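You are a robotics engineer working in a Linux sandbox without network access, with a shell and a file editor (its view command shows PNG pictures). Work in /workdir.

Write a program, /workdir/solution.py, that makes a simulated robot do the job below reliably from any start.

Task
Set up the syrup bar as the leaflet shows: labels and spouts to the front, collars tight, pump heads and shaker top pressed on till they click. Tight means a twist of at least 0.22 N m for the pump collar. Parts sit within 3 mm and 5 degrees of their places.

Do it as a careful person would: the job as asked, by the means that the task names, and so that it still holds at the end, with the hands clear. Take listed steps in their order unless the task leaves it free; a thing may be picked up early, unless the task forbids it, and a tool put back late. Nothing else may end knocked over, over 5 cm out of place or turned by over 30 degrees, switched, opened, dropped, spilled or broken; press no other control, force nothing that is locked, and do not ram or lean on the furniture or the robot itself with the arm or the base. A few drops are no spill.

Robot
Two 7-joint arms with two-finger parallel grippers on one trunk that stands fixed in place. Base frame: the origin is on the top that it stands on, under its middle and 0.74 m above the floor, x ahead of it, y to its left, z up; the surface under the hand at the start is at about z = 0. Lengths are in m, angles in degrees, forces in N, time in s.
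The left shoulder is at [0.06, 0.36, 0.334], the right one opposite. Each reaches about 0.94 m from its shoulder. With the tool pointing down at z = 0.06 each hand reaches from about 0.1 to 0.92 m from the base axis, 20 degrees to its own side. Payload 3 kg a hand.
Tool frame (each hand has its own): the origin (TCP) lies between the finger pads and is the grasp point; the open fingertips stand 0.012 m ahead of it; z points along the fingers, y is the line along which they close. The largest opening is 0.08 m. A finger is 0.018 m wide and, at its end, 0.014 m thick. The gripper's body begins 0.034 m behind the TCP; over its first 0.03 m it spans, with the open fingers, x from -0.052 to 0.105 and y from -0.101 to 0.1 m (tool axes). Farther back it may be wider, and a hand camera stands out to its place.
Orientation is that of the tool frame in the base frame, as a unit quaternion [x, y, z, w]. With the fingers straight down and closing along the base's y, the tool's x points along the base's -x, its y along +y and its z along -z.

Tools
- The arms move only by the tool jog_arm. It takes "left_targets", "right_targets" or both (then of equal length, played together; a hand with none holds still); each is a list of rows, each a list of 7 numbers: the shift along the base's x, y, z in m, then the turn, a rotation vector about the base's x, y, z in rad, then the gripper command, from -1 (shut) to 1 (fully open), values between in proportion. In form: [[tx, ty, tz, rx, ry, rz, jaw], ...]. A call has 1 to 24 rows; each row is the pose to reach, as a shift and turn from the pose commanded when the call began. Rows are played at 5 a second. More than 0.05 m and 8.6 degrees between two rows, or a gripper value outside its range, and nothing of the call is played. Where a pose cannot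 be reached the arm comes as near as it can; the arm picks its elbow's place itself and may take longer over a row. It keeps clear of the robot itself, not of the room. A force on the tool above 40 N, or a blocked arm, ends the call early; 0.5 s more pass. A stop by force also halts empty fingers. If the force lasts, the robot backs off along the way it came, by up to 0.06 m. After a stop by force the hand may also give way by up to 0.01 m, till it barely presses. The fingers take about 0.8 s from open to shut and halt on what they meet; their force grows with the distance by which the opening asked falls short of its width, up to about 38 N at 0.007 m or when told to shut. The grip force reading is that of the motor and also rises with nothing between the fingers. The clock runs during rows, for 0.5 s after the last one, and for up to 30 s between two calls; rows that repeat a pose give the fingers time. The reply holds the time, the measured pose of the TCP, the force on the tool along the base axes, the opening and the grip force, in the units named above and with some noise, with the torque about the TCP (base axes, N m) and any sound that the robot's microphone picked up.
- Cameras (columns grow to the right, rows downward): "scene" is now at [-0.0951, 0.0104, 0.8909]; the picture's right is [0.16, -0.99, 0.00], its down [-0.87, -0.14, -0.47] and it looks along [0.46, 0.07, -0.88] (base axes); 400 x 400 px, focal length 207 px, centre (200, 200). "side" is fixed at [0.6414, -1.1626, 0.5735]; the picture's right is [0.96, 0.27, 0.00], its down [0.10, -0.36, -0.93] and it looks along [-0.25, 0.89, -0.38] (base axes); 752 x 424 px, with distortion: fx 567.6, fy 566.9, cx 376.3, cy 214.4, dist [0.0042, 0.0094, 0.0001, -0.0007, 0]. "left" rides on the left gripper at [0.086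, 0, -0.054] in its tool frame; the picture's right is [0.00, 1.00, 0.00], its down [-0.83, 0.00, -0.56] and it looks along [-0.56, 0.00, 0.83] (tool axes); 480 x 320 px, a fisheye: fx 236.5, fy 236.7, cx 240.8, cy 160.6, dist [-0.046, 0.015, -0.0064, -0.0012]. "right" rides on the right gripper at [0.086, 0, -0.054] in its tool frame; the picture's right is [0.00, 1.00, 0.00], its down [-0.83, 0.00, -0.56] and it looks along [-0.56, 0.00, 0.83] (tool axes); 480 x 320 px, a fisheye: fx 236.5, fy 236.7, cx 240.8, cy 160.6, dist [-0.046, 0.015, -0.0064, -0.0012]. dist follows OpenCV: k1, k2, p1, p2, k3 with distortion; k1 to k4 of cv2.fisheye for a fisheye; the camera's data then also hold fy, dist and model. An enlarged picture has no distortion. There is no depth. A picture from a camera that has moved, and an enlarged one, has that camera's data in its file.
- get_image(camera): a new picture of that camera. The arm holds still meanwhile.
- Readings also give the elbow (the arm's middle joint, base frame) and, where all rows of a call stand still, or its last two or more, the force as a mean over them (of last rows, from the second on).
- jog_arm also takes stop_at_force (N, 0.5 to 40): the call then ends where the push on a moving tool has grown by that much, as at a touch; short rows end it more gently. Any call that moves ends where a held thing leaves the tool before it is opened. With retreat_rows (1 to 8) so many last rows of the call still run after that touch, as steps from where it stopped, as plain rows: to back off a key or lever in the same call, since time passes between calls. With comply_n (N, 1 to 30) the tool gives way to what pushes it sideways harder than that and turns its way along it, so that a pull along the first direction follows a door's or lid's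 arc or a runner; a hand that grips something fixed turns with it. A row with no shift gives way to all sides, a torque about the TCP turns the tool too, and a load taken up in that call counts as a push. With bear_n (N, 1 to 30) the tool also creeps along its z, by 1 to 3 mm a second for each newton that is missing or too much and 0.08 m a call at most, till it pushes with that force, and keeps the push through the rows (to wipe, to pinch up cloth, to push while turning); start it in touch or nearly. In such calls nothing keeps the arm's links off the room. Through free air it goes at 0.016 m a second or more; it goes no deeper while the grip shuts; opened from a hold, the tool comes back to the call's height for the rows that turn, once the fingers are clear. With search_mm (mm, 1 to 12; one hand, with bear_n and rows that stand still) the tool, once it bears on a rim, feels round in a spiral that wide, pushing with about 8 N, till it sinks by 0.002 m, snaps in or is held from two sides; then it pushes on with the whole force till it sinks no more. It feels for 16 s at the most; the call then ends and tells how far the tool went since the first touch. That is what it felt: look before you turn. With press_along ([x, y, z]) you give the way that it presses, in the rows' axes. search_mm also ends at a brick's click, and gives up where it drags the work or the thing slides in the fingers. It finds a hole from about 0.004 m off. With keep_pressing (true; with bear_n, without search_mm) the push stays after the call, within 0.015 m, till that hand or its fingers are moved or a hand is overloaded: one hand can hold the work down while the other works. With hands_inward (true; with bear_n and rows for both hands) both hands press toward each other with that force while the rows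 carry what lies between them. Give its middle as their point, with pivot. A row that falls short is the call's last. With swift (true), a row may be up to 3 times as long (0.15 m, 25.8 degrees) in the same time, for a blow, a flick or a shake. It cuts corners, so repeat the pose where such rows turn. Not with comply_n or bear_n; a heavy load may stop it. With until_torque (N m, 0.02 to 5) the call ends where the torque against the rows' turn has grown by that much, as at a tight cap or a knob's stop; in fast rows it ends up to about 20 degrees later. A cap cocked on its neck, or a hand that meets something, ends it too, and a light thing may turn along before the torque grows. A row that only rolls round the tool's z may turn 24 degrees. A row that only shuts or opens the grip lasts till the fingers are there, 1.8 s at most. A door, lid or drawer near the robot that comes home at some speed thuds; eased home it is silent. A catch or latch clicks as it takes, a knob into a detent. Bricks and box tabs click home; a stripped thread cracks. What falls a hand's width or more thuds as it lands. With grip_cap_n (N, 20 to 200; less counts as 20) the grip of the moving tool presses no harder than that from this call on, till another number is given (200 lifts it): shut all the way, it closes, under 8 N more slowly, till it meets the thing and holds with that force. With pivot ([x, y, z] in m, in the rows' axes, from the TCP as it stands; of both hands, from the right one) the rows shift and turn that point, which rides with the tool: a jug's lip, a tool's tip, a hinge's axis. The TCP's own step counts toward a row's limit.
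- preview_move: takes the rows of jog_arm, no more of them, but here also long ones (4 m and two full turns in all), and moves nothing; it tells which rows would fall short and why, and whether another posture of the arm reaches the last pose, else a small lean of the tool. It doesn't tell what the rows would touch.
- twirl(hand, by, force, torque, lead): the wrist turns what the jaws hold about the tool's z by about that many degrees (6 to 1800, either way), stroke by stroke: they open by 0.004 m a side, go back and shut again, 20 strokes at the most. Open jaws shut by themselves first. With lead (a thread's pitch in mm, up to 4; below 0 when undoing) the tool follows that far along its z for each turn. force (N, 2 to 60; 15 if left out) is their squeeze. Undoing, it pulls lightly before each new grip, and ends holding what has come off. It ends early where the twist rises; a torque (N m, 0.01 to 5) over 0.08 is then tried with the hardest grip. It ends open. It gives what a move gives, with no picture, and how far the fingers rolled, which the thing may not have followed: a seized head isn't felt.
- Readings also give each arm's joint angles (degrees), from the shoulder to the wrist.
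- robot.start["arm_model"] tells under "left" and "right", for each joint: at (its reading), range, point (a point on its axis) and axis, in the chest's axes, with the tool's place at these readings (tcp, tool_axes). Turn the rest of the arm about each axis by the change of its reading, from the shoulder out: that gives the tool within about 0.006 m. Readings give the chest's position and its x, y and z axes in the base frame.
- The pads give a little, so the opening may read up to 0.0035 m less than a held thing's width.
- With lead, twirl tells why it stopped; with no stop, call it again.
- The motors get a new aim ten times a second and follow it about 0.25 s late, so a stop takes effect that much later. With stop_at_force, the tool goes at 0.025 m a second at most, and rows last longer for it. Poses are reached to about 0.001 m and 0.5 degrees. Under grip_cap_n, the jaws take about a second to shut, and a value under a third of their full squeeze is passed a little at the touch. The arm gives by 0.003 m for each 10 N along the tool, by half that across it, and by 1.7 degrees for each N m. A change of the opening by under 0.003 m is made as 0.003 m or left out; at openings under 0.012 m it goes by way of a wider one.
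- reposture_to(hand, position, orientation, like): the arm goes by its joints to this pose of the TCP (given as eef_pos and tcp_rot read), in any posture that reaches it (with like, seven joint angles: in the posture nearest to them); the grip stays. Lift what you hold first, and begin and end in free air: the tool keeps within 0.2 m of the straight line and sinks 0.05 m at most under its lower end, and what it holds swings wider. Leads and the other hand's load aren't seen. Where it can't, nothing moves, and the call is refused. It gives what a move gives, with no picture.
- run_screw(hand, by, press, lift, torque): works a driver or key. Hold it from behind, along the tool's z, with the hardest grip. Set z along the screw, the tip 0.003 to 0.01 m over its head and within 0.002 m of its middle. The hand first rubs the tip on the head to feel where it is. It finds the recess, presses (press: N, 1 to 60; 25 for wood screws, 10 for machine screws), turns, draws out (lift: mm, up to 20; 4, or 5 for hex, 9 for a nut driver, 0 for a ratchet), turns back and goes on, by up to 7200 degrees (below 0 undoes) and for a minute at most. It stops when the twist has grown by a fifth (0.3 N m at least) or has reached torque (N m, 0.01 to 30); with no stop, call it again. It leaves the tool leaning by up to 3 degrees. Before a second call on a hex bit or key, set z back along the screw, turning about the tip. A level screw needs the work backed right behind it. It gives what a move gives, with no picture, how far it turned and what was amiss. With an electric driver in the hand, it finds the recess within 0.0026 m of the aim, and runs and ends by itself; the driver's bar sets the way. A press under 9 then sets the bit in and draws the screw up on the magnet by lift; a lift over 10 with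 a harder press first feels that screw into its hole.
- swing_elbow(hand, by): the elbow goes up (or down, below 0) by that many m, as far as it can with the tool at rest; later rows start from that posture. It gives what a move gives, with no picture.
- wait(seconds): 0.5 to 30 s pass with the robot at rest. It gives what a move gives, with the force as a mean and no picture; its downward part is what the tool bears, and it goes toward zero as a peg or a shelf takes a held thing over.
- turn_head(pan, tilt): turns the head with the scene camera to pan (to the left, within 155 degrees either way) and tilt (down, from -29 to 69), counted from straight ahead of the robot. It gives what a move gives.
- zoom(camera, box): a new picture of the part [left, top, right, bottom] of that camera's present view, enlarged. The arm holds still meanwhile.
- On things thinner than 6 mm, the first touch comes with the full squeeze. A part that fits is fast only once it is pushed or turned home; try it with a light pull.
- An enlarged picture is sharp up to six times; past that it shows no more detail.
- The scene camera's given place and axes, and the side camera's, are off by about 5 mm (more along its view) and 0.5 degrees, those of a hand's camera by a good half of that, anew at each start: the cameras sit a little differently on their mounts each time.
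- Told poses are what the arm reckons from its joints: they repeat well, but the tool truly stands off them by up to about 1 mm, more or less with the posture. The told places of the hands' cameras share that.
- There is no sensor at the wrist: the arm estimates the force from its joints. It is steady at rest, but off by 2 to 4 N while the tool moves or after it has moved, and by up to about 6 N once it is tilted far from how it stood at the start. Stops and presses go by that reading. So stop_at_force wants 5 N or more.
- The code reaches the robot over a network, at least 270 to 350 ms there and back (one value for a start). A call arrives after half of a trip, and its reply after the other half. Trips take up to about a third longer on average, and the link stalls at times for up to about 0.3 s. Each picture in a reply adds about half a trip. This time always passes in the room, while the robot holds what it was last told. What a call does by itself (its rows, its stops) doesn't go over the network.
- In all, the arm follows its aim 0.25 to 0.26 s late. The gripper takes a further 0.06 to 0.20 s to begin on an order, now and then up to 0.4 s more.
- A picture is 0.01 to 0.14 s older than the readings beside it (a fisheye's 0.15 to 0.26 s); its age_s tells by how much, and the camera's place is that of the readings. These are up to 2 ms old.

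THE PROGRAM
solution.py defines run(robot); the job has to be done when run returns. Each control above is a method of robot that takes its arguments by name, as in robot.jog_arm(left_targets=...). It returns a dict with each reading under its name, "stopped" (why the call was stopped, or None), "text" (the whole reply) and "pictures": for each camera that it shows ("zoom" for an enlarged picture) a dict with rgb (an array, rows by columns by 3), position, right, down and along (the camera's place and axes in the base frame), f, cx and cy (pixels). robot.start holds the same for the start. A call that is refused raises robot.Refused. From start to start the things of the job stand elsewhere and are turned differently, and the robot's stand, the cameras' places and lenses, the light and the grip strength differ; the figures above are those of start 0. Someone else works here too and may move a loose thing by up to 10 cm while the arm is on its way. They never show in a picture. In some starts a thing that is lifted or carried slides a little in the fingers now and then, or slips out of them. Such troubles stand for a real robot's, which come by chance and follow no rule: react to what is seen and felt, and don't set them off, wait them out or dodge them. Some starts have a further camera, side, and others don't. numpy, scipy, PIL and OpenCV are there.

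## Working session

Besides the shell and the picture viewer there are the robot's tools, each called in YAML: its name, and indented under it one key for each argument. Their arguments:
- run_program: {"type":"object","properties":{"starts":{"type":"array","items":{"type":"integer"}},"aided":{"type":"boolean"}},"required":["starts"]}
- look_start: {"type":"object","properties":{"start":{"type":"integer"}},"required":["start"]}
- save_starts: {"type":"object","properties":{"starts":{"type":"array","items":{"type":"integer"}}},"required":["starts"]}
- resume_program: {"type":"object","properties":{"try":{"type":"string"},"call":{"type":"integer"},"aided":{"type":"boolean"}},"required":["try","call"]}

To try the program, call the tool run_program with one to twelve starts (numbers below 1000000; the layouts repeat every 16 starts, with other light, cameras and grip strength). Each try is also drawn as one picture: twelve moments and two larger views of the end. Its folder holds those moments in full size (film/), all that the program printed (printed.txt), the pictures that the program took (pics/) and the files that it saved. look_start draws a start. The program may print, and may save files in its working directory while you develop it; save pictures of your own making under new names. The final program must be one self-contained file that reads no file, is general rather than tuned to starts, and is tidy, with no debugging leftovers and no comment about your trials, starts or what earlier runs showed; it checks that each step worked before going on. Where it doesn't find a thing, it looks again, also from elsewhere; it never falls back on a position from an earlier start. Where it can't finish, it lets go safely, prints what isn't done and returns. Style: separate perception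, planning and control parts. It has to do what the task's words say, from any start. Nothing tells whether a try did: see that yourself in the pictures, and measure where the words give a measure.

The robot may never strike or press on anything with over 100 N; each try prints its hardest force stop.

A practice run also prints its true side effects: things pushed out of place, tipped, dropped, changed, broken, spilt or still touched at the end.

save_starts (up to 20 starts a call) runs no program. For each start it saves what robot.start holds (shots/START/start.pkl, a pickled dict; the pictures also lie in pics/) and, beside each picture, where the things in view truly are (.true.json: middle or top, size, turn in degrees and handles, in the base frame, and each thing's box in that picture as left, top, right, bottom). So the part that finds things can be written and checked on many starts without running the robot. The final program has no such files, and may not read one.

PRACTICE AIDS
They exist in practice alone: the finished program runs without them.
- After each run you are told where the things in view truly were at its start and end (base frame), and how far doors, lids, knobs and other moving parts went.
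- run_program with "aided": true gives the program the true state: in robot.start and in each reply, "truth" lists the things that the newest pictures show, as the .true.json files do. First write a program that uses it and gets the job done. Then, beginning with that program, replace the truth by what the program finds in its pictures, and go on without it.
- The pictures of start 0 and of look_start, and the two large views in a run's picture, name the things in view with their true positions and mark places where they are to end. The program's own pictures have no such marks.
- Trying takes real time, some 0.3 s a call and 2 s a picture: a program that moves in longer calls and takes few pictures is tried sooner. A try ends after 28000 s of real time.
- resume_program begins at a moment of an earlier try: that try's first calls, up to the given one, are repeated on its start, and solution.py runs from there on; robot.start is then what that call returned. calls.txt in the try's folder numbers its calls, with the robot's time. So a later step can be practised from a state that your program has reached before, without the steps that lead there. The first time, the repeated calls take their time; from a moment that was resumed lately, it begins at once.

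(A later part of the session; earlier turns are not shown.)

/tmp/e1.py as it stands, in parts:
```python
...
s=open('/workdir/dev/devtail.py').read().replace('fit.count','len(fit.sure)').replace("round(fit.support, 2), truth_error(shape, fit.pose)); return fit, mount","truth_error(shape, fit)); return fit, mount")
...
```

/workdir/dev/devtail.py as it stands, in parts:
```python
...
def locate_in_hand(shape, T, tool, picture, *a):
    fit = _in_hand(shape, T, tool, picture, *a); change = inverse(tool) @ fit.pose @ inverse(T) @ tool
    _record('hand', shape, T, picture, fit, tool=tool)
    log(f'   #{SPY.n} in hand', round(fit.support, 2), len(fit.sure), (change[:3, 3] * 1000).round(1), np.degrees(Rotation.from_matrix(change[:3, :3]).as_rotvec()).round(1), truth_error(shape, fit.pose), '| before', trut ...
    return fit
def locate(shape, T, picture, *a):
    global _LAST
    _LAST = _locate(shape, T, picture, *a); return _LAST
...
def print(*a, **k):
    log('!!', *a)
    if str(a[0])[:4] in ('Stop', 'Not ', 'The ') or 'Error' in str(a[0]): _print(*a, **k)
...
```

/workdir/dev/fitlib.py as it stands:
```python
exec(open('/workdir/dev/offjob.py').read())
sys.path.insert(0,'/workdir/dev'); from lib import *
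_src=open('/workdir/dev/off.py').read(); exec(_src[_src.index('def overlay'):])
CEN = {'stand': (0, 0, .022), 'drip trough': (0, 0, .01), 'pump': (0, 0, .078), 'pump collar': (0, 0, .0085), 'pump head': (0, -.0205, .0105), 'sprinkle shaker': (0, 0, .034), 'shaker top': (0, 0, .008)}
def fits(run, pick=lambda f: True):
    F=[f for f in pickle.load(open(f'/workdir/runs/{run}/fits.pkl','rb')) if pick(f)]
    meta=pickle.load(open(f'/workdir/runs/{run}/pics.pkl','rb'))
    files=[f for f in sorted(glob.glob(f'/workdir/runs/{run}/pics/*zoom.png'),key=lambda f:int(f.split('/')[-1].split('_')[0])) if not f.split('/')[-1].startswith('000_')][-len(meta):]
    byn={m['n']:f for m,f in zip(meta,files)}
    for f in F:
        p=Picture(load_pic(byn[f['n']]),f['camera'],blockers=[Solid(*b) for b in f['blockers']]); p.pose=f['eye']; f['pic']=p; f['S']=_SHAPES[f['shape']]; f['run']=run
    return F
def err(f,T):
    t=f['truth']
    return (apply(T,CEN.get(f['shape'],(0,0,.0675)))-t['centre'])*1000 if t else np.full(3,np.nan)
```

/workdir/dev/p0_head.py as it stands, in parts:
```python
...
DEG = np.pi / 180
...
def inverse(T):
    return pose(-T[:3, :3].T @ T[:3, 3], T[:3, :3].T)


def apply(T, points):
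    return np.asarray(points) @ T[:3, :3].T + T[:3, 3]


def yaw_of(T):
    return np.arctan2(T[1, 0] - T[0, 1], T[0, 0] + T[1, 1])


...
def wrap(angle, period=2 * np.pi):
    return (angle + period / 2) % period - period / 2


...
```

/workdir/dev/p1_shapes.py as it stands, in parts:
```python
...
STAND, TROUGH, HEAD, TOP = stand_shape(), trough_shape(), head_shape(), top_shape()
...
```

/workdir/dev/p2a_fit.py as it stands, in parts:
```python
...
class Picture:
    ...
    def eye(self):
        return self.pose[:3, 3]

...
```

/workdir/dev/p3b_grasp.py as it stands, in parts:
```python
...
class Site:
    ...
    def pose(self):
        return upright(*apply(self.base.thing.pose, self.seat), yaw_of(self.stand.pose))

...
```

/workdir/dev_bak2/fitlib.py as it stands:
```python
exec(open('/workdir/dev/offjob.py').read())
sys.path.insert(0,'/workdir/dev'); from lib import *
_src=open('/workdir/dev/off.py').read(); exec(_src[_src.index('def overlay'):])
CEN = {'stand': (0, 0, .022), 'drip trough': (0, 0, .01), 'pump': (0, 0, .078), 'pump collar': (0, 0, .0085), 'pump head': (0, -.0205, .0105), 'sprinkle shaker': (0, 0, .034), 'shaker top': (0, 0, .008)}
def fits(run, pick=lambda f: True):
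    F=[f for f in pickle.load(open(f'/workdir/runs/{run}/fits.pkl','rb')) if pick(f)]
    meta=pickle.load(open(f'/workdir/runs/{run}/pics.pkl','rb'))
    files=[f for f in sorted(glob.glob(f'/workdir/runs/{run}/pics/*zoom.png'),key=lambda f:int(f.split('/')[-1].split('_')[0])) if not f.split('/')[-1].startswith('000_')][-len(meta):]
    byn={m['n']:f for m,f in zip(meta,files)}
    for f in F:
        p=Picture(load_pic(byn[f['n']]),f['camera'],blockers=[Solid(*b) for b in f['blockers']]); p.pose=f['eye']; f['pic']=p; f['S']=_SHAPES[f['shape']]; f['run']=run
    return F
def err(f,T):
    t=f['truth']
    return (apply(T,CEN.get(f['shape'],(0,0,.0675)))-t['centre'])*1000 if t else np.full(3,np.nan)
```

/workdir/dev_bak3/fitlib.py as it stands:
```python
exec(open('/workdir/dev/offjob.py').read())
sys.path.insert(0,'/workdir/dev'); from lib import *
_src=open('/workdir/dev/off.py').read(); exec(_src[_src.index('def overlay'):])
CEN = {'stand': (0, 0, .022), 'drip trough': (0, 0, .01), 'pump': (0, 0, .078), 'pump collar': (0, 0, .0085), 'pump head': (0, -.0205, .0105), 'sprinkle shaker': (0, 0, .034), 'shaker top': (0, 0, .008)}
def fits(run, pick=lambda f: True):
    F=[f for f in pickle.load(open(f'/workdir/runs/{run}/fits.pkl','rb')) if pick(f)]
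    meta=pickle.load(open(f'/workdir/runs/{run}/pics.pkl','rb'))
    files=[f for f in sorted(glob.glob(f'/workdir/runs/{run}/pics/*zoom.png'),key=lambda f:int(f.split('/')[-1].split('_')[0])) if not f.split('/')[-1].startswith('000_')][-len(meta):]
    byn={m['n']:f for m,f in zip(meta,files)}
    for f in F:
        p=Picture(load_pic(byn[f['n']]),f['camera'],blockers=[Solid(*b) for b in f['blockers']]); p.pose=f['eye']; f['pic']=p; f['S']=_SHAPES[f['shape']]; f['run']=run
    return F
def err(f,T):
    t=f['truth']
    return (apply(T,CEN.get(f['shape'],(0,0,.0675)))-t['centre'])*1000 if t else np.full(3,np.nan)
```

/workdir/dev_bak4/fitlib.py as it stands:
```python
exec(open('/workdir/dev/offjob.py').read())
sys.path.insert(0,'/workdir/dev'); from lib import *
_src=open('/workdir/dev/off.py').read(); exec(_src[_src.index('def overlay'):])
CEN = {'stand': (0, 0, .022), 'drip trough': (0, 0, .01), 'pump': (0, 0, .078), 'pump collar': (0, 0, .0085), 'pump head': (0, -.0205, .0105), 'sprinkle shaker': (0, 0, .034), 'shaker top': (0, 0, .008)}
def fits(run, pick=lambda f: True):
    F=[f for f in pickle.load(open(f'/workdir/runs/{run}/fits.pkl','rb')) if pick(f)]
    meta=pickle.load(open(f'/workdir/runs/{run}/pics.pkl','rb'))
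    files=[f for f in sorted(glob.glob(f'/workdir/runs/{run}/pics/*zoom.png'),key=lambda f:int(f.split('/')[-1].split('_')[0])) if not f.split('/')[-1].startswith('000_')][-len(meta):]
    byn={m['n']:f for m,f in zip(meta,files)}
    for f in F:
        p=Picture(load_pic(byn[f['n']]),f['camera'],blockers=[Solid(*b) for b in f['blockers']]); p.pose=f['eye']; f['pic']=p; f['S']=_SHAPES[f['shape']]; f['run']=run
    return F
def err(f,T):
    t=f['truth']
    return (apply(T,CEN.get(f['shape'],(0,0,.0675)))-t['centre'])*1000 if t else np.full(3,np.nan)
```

```bash
cd /workdir; for s in 96 104; do n=$(grep -n "in hand" runs/027_start$s/log.txt | head -1 | sed -E 's/.*#([0-9]+).*/\1/'); echo "--- $s"; W=190 dev/lg 027_start$s $((n-7)) $((n+14)) | sed -E 's/ w 0\.[0-9]+ [0-9.]+//'; done
```

```text
--- 96
#57 jog r d=[-0.8 -8.8 -20. ] j=-0.55 n=2 p [0.3026 0.0469 0.0695] F [0.1 -0.7 1.1] 
#58 jog {F10} r d=[0. 0. -50.] j=-0.55 n=3 p [0.3031 0.0475 0.0196] F [0.4 -0.5 1.5] 
 #59 measure drip trough 0.56 113 moved [0.3 -1.3 0.1] -0.1 ERR [-0.6 -4.3 0.1] yaw -0.5 tilt 0.0/0
#60 jog r d=[0. 0. 0.] j=-1.00 n=1 p [0.3029 0.0473 0.0197] F [-0.2 -1.4 2.0] 
#61 jog r d=[0. 0. 60.] j=-1.00 n=5 p [0.3029 0.0462 0.08] F [0.3 -1.2 -2.2] 
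 #64 in hand 0.67 91 [0. 1.4 -0. ] [0.1 -0.2 0.1] ERR [-0.4 -2.8 0.6] yaw -0.5 tilt 0.4/0 | before ERR [1. -2.8 0.5] yaw -0.4 tilt 0.2/0
 #64 measure stand 0.84 269 moved [0.4 -0.6 0.1] -0.1 ERR [-0.5 -0.6 0.1] yaw -0.5 tilt 0.0/0
#65 jog r d=[1.9 -0.5 -0.1] j=-1.00 n=1 p [0.3804 0.0738 0.0703] F [-0.3 -0.8 0.6] 
#66 jog {F8} r d=[0. 0. -25.] j=-1.00 n=2 p [0.3801 0.0739 0.0453] F [0.7 -0.1 1.0] 
 #67 in hand 0.66 89 [0. 0. -0.4] [0.2 0. -0. ] ERR [-0. -2.6 0.2] yaw -0.4 tilt 0.3/0 | before ERR [-0.1 -2.5 -0.2] yaw -0.5 tilt 0.3/0
 #67 measure stand 0.85 269 moved [-0.1 -0.1 0.4] 0.1 ERR [-0.6 -0.7 0.4] yaw -0.4 tilt 0.0/0
#68 jog r d=[-0.1 -0.2 -0.4] j=-1.00 n=1 p [0.3802 0.0737 0.045] F [0.7 0.0 0.9] 
#69 jog {F8} r d=[0. 0. -1.] j=-1.00 n=1 p [0.3803 0.0738 0.0444] F [0.9 0.0 0.9] 
#70 jog r d=[0. 0.2 -0.1] j=-1.00 n=1 p [0.3801 0.0738 0.0437] F [0.1 0.2 1.0] 
#71 jog r d=[0.2 0.2 0.3] j=-1.00 n=1 p [0.3801 0.0739 0.0439] F [0.1 0.1 0.9] 
#72 jog r d=[0.2 0.1 0.2] j=-1.00 n=1 p [0.3807 0.0749 0.0444] F [1.2 -0.3 -0.1] 
#73 jog r d=[-0.2 -0.5 -0.1] j=-1.00 n=1 p [0.3807 0.0737 0.044] F [1.5 0.0 -0.5] 
#74 jog r d=[-0.2 0.2 0.1] j=-1.00 n=1 p [0.3802 0.0739 0.0442] F [0.5 0.3 -0.5] 
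#75 jog {F7} r d=[0. 0. -16.2] j=-1.00 n=9 p [0.3798 0.0731 0.0387] F [-0.7 -0.7 0.2] stopped in row 5: FORCE
#76 jog {F11} r d=[0. 0. -13.1] j=-1.00 n=7 p [0.3803 0.0731 0.0381] F [-1.2 -6.0 1.5] stopped in row 4: FORCE
#77 jog {bear_n: 12 search_mm: 4} r d=[0. 0. 0.] j=-1.00 n=3 p [0.3805 0.0706 0.0354] F [0.5 -0.1 0.4] the right tool went since the first touch: [0.0003 -0.0024 -0.0022] | sto
#78 jog r d=[0. 0. 3.6] j=-1.00 n=1 p [0.3802 0.0703 0.039] F [-0.3 -0.6 -1.3] 
!! drip trough: the drip trough does not go in
--- 104
#48 jog r d=[2.7 1.1 -20. ] j=-0.55 n=2 p [0.2211 0.1673 0.0697] F [-0.5 -0.3 0.7] 
#49 jog {F10} r d=[0. 0. -50.] j=-0.55 n=3 p [0.2213 0.1672 0.0199] F [0.4 -0.7 0.0] 
 #50 measure drip trough 0.65 123 moved [-0.8 -1.6 0.1] -0.1 ERR [0.1 0.5 0.1] yaw -0.4 tilt 0.0/0
#51 jog r d=[0. 0. 0.] j=-1.00 n=1 p [0.2212 0.1673 0.0201] F [0.1 -0.2 -0.1] 
#52 jog r d=[0. 0. 60.] j=-1.00 n=5 p [0.2207 0.1668 0.0792] F [-0.4 -0.2 -1.5] 
 #55 in hand 0.68 126 [0.7 0.3 0.2] [-0.4 -0.1 0.3] ERR [-0.3 -2.4 1.3] yaw -0.6 tilt 0.3/0 | before ERR [0. -1.6 1.6] yaw -0.3 tilt 0.2/0
 #55 measure stand 0.71 309 moved [-0. -0.6 -0.1] -0.1 ERR [0.9 0.1 -0.1] yaw -0.3 tilt 0.0/0
#56 jog r d=[0.3 0.3 0.2] j=-1.00 n=1 p [0.3611 0.2228 0.0715] F [0.1 -1.5 -1.7] 
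#57 jog {F8} r d=[0. 0. -25.] j=-1.00 n=2 p [0.3613 0.2231 0.046] F [-1.2 -0.5 -0.1] 
 #58 in hand 0.7 124 [-0. 0.2 -0.7] [0. 0.2 -0.1] ERR [0. -2. 0.6] yaw -0.0 tilt 0.2/0 | before ERR [0.2 -2. -0.1] yaw -0.1 tilt 0.3/0
 #58 measure stand 0.64 334 moved [-0.2 0.7 0.1] -0.1 ERR [0.7 0.8 0.1] yaw -0.3 tilt 0.0/0
#59 jog r d=[0. 0.8 -0.7] j=-1.00 n=1 p [0.3613 0.2239 0.0457] F [-0.1 -0.9 -0.5] 
#60 jog {F8} r d=[0. 0. -1.] j=-1.00 n=1 p [0.3612 0.224 0.0443] F [0.7 -1.6 -0.5] 
#61 jog r d=[0.1 0. 0.1] j=-1.00 n=1 p [0.3612 0.2239 0.0448] F [1.1 -0.9 -0.5] 
#62 jog r d=[0.1 0.1 -0.2] j=-1.00 n=1 p [0.3611 0.224 0.0442] F [1.1 -0.8 -0.6] 
#63 jog r d=[0.2 0. 0.1] j=-1.00 n=1 p [0.3619 0.2237 0.0448] F [-0.2 -0.2 -0.7] 
#64 jog r d=[-0.3 0.2 -0.2] j=-1.00 n=1 p [0.3615 0.2246 0.0441] F [0.2 -1.1 -1.0] 
#65 jog r d=[-0. -0.3 0.2] j=-1.00 n=1 p [0.3616 0.2246 0.0443] F [0.2 -1.0 -1.1] 
#66 jog {F7} r d=[0. 0. -16.1] j=-1.00 n=9 p [0.3616 0.2243 0.0393] F [-1.1 -0.8 1.6] stopped in row 5: FORCE
#67 jog {F11} r d=[0. 0. -13.5] j=-1.00 n=7 p [0.3616 0.2243 0.0393] F [-0.6 -1.5 2.6] stopped in row 4: FORCE
#68 jog {bear_n: 12 search_mm: 4} r d=[0. 0. 0.] j=-1.00 n=3 p [0.3618 0.2217 0.0359] F [-1.3 -2.9 2.4] the right tool went since the first touch: [0.0002 -0.0028 -0.0033] | st
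#69 jog r d=[0. 0. 3.6] j=-1.00 n=1 p [0.3613 0.2215 0.0394] F [-1.0 -0.3 -0.6] 
!! drip trough: the drip trough does not go in
```

```bash
cd /workdir; export OMP_NUM_THREADS=1 OPENBLAS_NUM_THREADS=1; cat > t33.py <<'EOF'
exec(open('/workdir/dev/fitlib.py').read())
for run in sys.argv[1].split(','):
    out=[]
    for f in fits(run,lambda f:f['shape']=='drip trough' and f['truth'] is not None)[:5]:
        p=f['pic']; T=f['T']
        fit=locate_in_hand(TROUGH,T,f['tool'],p) if f['kind']=='hand' else locate(TROUGH,T,p,*(f['args'] or (.012,.1)))
        e=err(f,fit.pose)@fit.pose[:3,:3]; eye=apply(inverse(fit.pose),p.eye)
        out.append('%d%s[%.1f %.1f y%.1f eye %d,%d]'%(f['n'],f['kind'][0],e[0],e[1],np.degrees(wrap(yaw_of(fit.pose)-f['truth']['yaw']*DEG,np.pi)),eye[0]*1000,eye[1]*1000))
    print(run[4:],' '.join(out))
EOF
python3 t33.py 027_start96,027_start97,027_start100,027_start101,027_start102,027_start104,027_start105,025_start2,025_start3,025_start13; grep -m3 "drip trough" runs/027_start96/log.txt | cut -c1-150;  grep "measure drip" runs/027_start96/log.txt | cut -c1-150
```

```text
start96 53r[-3.0 0.2 y-0.3 eye -36,123] 56r[0.1 0.9 y-0.3 eye -75,18] 59r[-4.3 0.6 y-0.5 eye -79,19] 64h[2.8 -0.4 y-0.5 eye 80,-17] 67h[2.6 -0.0 y-0.4 eye 80,-17]
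start97 41r[2.2 -1.4 y-0.4 eye 45,130] 45r[2.6 -1.5 y-0.2 eye 86,20] 48r[2.9 -1.6 y-0.4 eye 87,18] 53h[-2.2 2.2 y0.3 eye -88,-18] 56h[-0.1 1.3 y0.3 eye -89,-18]
start100 86r[1.7 2.1 y0.1 eye -47,129] 89r[3.2 -0.3 y0.1 eye 89,19] 92r[1.7 0.3 y0.3 eye 90,17] 98h[-2.1 -0.6 y0.1 eye -90,-17] 101h[-2.7 -0.9 y0.0 eye -89,-18]
start101 41r[1.7 -0.5 y-0.0 eye 45,130] 44r[2.3 -1.1 y-0.0 eye 49,22] 47r[1.7 -1.1 y-0.2 eye 69,18] 52h[-1.2 1.4 y-0.7 eye -68,-19] 55h[-1.1 1.3 y-0.8 eye -68,-19]
start102 153r[8.3 -1.2 y-0.0 eye 57,-125] 157r[-0.2 0.4 y-0.2 eye -69,16] 160r[11.6 0.4 y-0.2 eye -89,18] 165h[-9.4 -0.3 y-0.6 eye 86,-17] 168h[-9.9 -0.4 y0.0 eye 86,-17]
start104 44r[2.2 -1.4 y-0.3 eye -51,-126] 47r[5.0 0.5 y-0.3 eye 84,-19] 50r[0.4 0.2 y-0.4 eye 91,-20] 55h[2.4 -0.3 y-0.6 eye 89,-18] 58h[2.0 -0.0 y-0.0 eye 89,-19]
start105 44r[1.7 1.4 y-0.3 eye 46,-126] 48r[-12.2 0.4 y-0.3 eye -74,23] 51r[4.4 -0.0 y-0.3 eye -91,20] 56h[-1.4 -0.6 y-0.5 eye 88,-18] 59h[-1.5 -1.2 y-0.2 eye 88,-18]
start2 49r[1.9 -2.8 y0.3 eye -47,130] 52r[0.2 -1.0 y0.0 eye -88,18] 76r[0.0 -1.9 y-0.4 eye -50,130] 79r[-0.9 -2.0 y-0.4 eye -55,20] 82r[-0.7 -1.9 y-0.4 eye -69,17]
start3 41r[-0.3 -1.5 y-0.3 eye 46,128] 45r[0.8 0.2 y-0.1 eye 85,-20] 48r[-0.4 -0.4 y-0.5 eye 86,-20] 53h[-0.5 0.4 y0.0 eye 87,-19] 56h[-1.0 0.7 y-0.4 eye 87,-19]
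start13 43r[0.4 -0.8 y-0.5 eye 48,129] 46r[0.8 -0.8 y-0.5 eye 86,21] 49r[-2.6 -0.9 y-0.1 eye 88,17] 54h[-0.6 0.4 y0.8 eye -85,-16] 57h[0.4 0.4 y0.3 eye -85,-17]
   #35 found drip trough [323.  56.   0.] ERR [-0.2  5.9  0. ] yaw -0.2 tilt 0.0/0
== drip trough
   drip trough [322.84  55.88   0.  ] 90  ERR [-0.2  5.9  0. ] yaw -0.2 tilt 0.0/0
   #53 measure drip trough 0.61 259 moved [-0.  -8.9 -0. ] -0.1 ERR [-0.2 -3.  -0. ] yaw -0.3 tilt 0.0/0
   #56 measure drip trough 0.57 164 moved [-0.7  3.1 -0. ] -0.0 ERR [-0.9  0.1 -0. ] yaw -0.3 tilt 0.0/0
   #59 measure drip trough 0.56 113 moved [ 0.3 -1.3  0.1] -0.1 ERR [-0.6 -4.3  0.1] yaw -0.5 tilt 0.0/0
```

```bash
cd /workdir; wc -l dev/p*.py; ls runs | tail -20
```

```text
   129 dev/p0_head.py
   166 dev/p1_shapes.py
   280 dev/p2a_fit.py
   152 dev/p2b_find.py
   310 dev/p3_plan.py
   326 dev/p3b_grasp.py
   157 dev/p4_move.py
   297 dev/p5_scout.py
   344 dev/p6_job.py
  2161 total
026_start100
026_start101
026_start102
026_start103
026_start104
026_start105
026_start106
026_start107
026_start110
026_start111
026_start96
026_start97
027_start100
027_start101
027_start102
027_start103
027_start104
027_start105
027_start96
027_start97
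```

```bash
cd /workdir; cat dev/p6_job.py
```

```text
# ======================================================================================================
# Control, part 3: handling the parts
# ======================================================================================================

THREAD_TRAVEL, THREAD_DEGREES, COLLAR_TORQUE = 0.0065, 730, 0.4


class Hands:
    """The skills. `retreats` holds for each hand the pose in free air that it goes back to when a step fails."""

    def __init__(self, body, room, planner, mover, scout):
        self.body, self.room, self.planner, self.mover, self.scout = body, room, planner, mover, scout
        self.loads, self.retreats = mover.loads, {}

    def straddle(self, load, picks):
        """Brings the open jaws round the thing. Returns the hand."""
        body, thing, hand, planned = self.body, load.thing, picks[0].hand, load.thing.pose
        if thing.shape is TROUGH:
            self.scout.look_at(thing, [hand])
        reach = self.mover.go(picks)
        body.grip(hand, load.hold.opening)

        def grasp():
            if load.hold.round:
                return shifted(reach.path[1], thing.pose[:3, 3] - planned[:3, 3])
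            return thing.pose @ inverse(planned) @ reach.path[1]

        self.scout.inspect(hand, thing)
        self.retreats[hand] = backed(grasp(), STANDOFF)
        self.planner.failed.append(reach)
        body.glide(hand, backed(grasp(), STANDOFF - 0.02))
        body.glide(hand, grasp(), stop_at_force=10)
        self.scout.inspect(hand, thing, 0.003, 2 * DEG)
        body.settle(hand, grasp(), 0.0006)
        if np.linalg.norm(body.tool(hand)[:3, 3] - grasp()[:3, 3]) > 0.003:
            raise Trouble(f"the hand does not get near enough to the {thing.shape.name}")
        self.planner.failed.pop()
        return hand

    def grasp(self, hand, load):
        thing = load.thing
        held = inverse(self.body.tool(hand)) @ thing.pose
        if thing.shape is TROUGH and held[:3, 0] @ load.held[:3, 0] < 0:
            held = held @ upright(0, 0, 0, np.pi)
        self.body.grip(hand, 0.0)
        if not load.hold.fits(self.body.width(hand)):
            self.body.grip(hand, load.hold.opening)
            raise Trouble(f"the jaws did not close on the {thing.shape.name}")
        self.loads[hand], thing.carrier = replace(load, held=held), None

    def pick(self, load, picks):
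        """Takes the thing and lifts it. Returns the hand."""
        hand = self.straddle(load, picks)
        self.grasp(hand, load)
        self.retreats[hand] = raised(self.body.aims[hand], load.hold.lift)
        self.body.glide(hand, self.retreats[hand], 0.015)
        del self.retreats[hand]
        self.check_hold(hand)
        return hand

    def holds(self, hand):
        return bool(self.loads[hand]) and self.loads[hand].hold.fits(self.body.width(hand))

    def check_hold(self, hand):
        if not self.holds(hand):
            raise Trouble("the part slipped from the fingers")

    def seating(self, hand, target):
        """The tool pose that puts the held part at the target; a round one may keep its turn."""
        load = self.loads[hand]
        if load.hold.round:
            target = upright(*target[:3, 3], yaw_of(self.body.tool(hand) @ load.held))
        return target @ load.grip

    def carry(self, hand, targets, height):
        """Takes the held part to this height above one of the targets, and returns that one."""
        reach = self.mover.go(self.planner.placings(hand, self.loads[hand], targets, height))
        self.retreats[hand] = reach.path[0]
        self.check_hold(hand)
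        return reach.path[1] @ self.loads[hand].held

    def bring(self, hand, site):
        """Brings the held part to just above its site. Returns the tool pose that seats it."""
        self.carry(hand, site.targets, site.looks[0])
        if site.base.shape is not STAND:
            self.scout.look_past_load(hand, site.base.thing)
        for height, lower in zip(site.looks, site.looks[1:] + (site.entry + 0.003,)):
            self.scout.inspect_load(hand, site)
            seated = self.seating(hand, site.pose)
            self.body.glide(hand, raised(seated, height))
            self.retreats[hand] = raised(seated, site.looks[0])
            self.body.glide(hand, raised(seated, lower), stop_at_force=8)
        self.body.settle(hand, raised(seated, lower), 0.0004, 0.2 * DEG if site.shape is TROUGH else 0.6 * DEG)
        return seated

    def above(self, hand, T):
        return self.body.tool(hand)[2, 3] - T[2, 3]

    def push(self, hand, seated, force):
        self.body.push_down(hand, self.above(hand, seated), force)
        self.check_hold(hand)

    def clicked(self):
        return self.body.heard("snap", "click")

    def lower(self, hand, seated, rest, caught):
        """Lowers the held part into a hole or onto a pin as far as a light push takes it."""
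        self.body.sounds.clear()
        self.push(hand, seated, 7)
        if self.above(hand, seated) > rest + 0.0015:
            self.push(hand, seated, 11)
        if self.above(hand, seated) > caught and not self.clicked():
            self.body.feel_for_hole(hand)
        if self.above(hand, seated) > caught and not self.clicked():
            raise Trouble(f"the {self.loads[hand].thing.shape.name} does not go in")

    def press(self, hand, site, seated):
        """Presses the held part down on its site. Returns whether it clicked."""
        for force in (22, 32, 38):
            if not self.clicked():
                self.push(hand, seated, force)
        if not self.clicked() and self.above(hand, seated) > site.rest / 2:
            raise Trouble(f"the {site.shape.name} does not go home")
        return self.clicked()

    def screw(self, hand, site):
        """Turns the collar between the open jaws down its thread. Returns whether it became tight. One that jams long
        before the thread's end is turned back and started anew."""
        body, lowest, turned = self.body, site.pose[2, 3] + 0.0205, 0
        for _ in range(5):
            to_go = THREAD_TRAVEL * np.clip(1 - turned / THREAD_DEGREES, 0, 1)
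            body.move(hand, raised(body.aims[hand], lowest + to_go + 0.0015 - body.tool(hand)[2, 3]), stop_at_force=8)
            reply = body.twirl(hand, by=900, force=22, torque=COLLAR_TORQUE, lead=float(max(0.2, 400 * (to_go + 0.0015))))
            turned += abs(reply["fingers rolled"])
            if "torque asked for" in (reply["stopped"] or ""):
                if turned > 0.7 * THREAD_DEGREES:
                    return True
                body.twirl(hand, by=-float(turned + 90), force=30, torque=2 * COLLAR_TORQUE, lead=-1000 * THREAD_TRAVEL * 360 / THREAD_DEGREES)
                turned = 0
        return False

    def straighten(self, hand, site):
        """Turns the head between the open jaws on its pump. Returns whether its spout then points to the front."""
        head = site.thing
        for turns_left in range(3, -1, -1):
            self.scout.inspect(hand, head, 0.003, 15 * DEG)
            error = wrap(yaw_of(site.pose) - yaw_of(head.pose))
            if abs(error) < 2.5 * DEG or not turns_left:
                return abs(error) < 4.5 * DEG
            self.body.grip(hand, 0.0)
            self.body.move(hand, head.pose @ upright(0, 0, 0, error) @ inverse(head.pose) @ self.body.aims[hand])
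            self.body.grip(hand, HOLDS[HEAD].opening)

    def let_go(self, hand):
        load = self.loads[hand]
        T = self.body.tool(hand) @ load.held
        self.body.grip(hand, load.hold.opening)
        self.loads[hand], self.retreats[hand] = None, backed(self.body.tool(hand), STANDOFF)
        load.thing.pose = upright(*T[:3, 3], yaw_of(T))

    def withdraw(self, hand):
        self.body.glide(hand, backed(self.body.aims[hand], STANDOFF))
        del self.retreats[hand]

    def put_by(self, hand, spots=()):
        """Sets the held part down at one of these spots, or else at any free one."""
        thing, height = self.loads[hand].thing, self.loads[hand].hold.lift
        target = self.carry(hand, turned_poses(spots or self.planner.free_spots(thing)[:3]), height)
        self.scout.inspect_load(hand)
        seated = self.seating(hand, upright(*target[:3, 3], yaw_of(target)))
        self.body.glide(hand, raised(seated, height))
        self.body.move(hand, raised(seated, 0.03 if thing.shape is PUMP else 0.012), stop_at_force=8)
        self.lower(hand, seated, 0.02, 0.02)
        self.let_go(hand)
        thing.put_by = True
        thing.pose[2, 3], thing.carrier = target[2, 3], self.room.all(RACK)[0] if thing.shape is PUMP else None
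        self.withdraw(hand)

    def recover(self):
        """After a failed step: notes what has fallen, and brings the hands back into free air."""
        for hand in HANDS:
            if self.loads[hand] and not self.holds(hand):
                thing, self.loads[hand] = self.loads[hand].thing, None
                thing.pose = upright(*self.body.tool(hand)[:2, 3])
                self.room.lose(thing)
            if hand in self.retreats:
                self.body.move(hand, self.retreats.pop(hand))

    def give_up(self):
        """Sets down what is still held, on a free spot or else on what lies below, and parks the arms."""
        with suppress(Trouble):
            self.recover()
        for hand in filter(self.loads.get, HANDS):
            with suppress(Trouble):
                self.put_by(hand)
            with suppress(Trouble):
                if self.loads[hand]:
                    self.body.move(hand, raised(self.body.aims[hand], -self.body.tool(hand)[2, 3]), stop_at_force=7)
                    self.let_go(hand)
                    self.withdraw(hand)
        with suppress(Trouble):
            self.mover.park_both()


# ======================================================================================================
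# Control, part 4: the job
# ======================================================================================================

ATTEMPTS, EASY = 10, 8.5


class Job:
    def __init__(self, robot):
        self.body, self.room = Body(robot), Room()
        self.planner = Planner(self.body, self.room)
        self.mover = Mover(self.body, self.planner)
        self.scout = Scout(self.body, self.room, self.planner, self.mover)
        self.hands = Hands(self.body, self.room, self.planner, self.mover, self.scout)
        self.sites = []

    def loose(self, site):
        """The parts that could go to the site, the nearest first."""
        for shape in dict.fromkeys(thing.shape for thing in self.room.lost if thing.shape is not PUMP):
            if self.scout.lacking(shape):
                self.scout.find(shape)
        if all(thing.placed for thing in self.room.all(site.shape)):
            self.scout.find(RACK if site.shape is PUMP else site.shape)
        return sorted((thing for thing in self.room.all(site.shape) if not thing.placed), key=lambda thing: apart(thing.pose, site.pose))

    def fetch(self, site):
        """Picks up a part for the site, by way of a free spot where no one grip serves well. Returns the hand."""
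        holds = [HOLDS[site.shape]] + (MAKESHIFTS[TROUGH] if site.shape is TROUGH else [])
        for limit in (EASY, 1.5 * EASY, np.inf, np.inf):
            things = self.loose(site)
            if site.shape in FLASKS:
                self.scout.read_label(things[0])
            for thing in things:
                plan = self.planner.transfer(thing, holds, site.targets, site.looks[0], limit)
                if plan:
                    return self.hands.pick(*plan)
            if site.shape is not PUMP:
                any(self.relay(thing, limit) for thing in things if not thing.put_by or limit == np.inf)
        raise Trouble(f"the {site.shape.name} is out of reach")

    def relay(self, thing, limit):
        """Takes the thing to a free spot. Returns whether there is a way to do so that costs less than `limit`."""
        holds = [HOLDS[thing.shape]] + MAKESHIFTS.get(thing.shape, [])
        for spot in self.planner.free_spots(thing)[:3] if self.planner.within_reach(thing, holds) else ():
            plan = self.planner.transfer(thing, holds, turned_poses([spot]), HOLDS[thing.shape].lift, limit + 1)
            if plan:
                self.hands.put_by(self.hands.pick(replace(plan[0], tries=0), plan[1]), [spot])
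                return True
        return False

    def take(self, site):
        """Returns a hand that holds a part for the site."""
        for hand, load in self.hands.loads.items():
            if load and load.tries:
                return hand
            if load:
                self.hands.put_by(hand)
        return self.fetch(site)

    def mount(self, site):
        """Puts a part into the site and makes it fast."""
        hands, hand = self.hands, self.take(site)
        thing = hands.loads[hand].thing
        hands.loads[hand].tries -= 1
        seated = hands.bring(hand, site)
        hands.lower(hand, seated, site.rest, site.caught)
        clicked = site.shape in (HEAD, TOP) and hands.press(hand, site, seated)
        hands.let_go(hand)
        thing.pose = upright(*site.pose[:3, 3], yaw_of(thing.pose))
        if site.base.shape is STAND or site.shape is PUMP:
            hands.withdraw(hand)
            self.check(hand, site, thing)
            site.take(thing, done=True)
            return
        site.take(thing, done=False)
        if site.shape is COLLAR:
            site.done = hands.screw(hand, site)
        else:
            site.done = (site.shape is TOP or hands.straighten(hand, site)) and clicked
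        hands.withdraw(hand)

    def check(self, hand, site, thing):
        """Looks whether a part that has been set in stands right; if not, it stays a loose part."""
        try:
            self.scout.inspect(hand, thing, 0.008)
        except Missing:
            self.scout.look_at(thing)
        if thing.shape in FLASKS:
            self.scout.read_label(thing, by_sight=True)
        turned = thing.shape in FLASKS and abs(wrap(yaw_of(thing.pose) - yaw_of(site.pose))) > 4.5 * DEG
        if turned or apart(thing.pose, site.pose) > 0.004:
            raise Trouble(f"the {thing.shape.name} does not stand right")

    def miss(self, thing):
        """Takes a thing that was not seen for moved, along with its pile. The stand gets a second look first."""
        if thing.bottom.shape is not STAND or self.scout.misses(thing.shape, thing.pose) > 1:
            for hand in filter(self.hands.loads.get, HANDS):
                self.hands.put_by(hand)
            self.room.lose(thing.bottom)

    def fill(self, site):
        """Tries till the site has its part, getting over what goes wrong on the way."""
        last = None
        for _ in range(ATTEMPTS):
            try:
                self.hands.recover()
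                if isinstance(last, Missing):
                    self.miss(last.thing)
                if not site.thing:
                    self.mount(site)
                return
            except Trouble as trouble:
                print(f"{site.name}: {trouble}")
                last = trouble
        raise Trouble(f"the {site.name} could not be fitted")

    def explore(self):
        for _ in range(3):
            try:
                self.sites = leaflet_steps(self.scout.explore())
                return
            except Trouble as trouble:
                print(f"looking round: {trouble}")
        raise Trouble("the table could not be surveyed")


def run(robot):
    job = Job(robot)
    try:
        job.explore()
        for site in job.sites:
            job.fill(site)
        job.mover.park_both()
    except Trouble as trouble:
        print(f"Stopped: {trouble}.")
        job.hands.give_up()
    undone = [site.name for site in job.sites or leaflet_steps(None) if not site.done]
    print(f"Not done, or not confirmed: {', '.join(undone)}." if undone else "The syrup bar is set up.")
```

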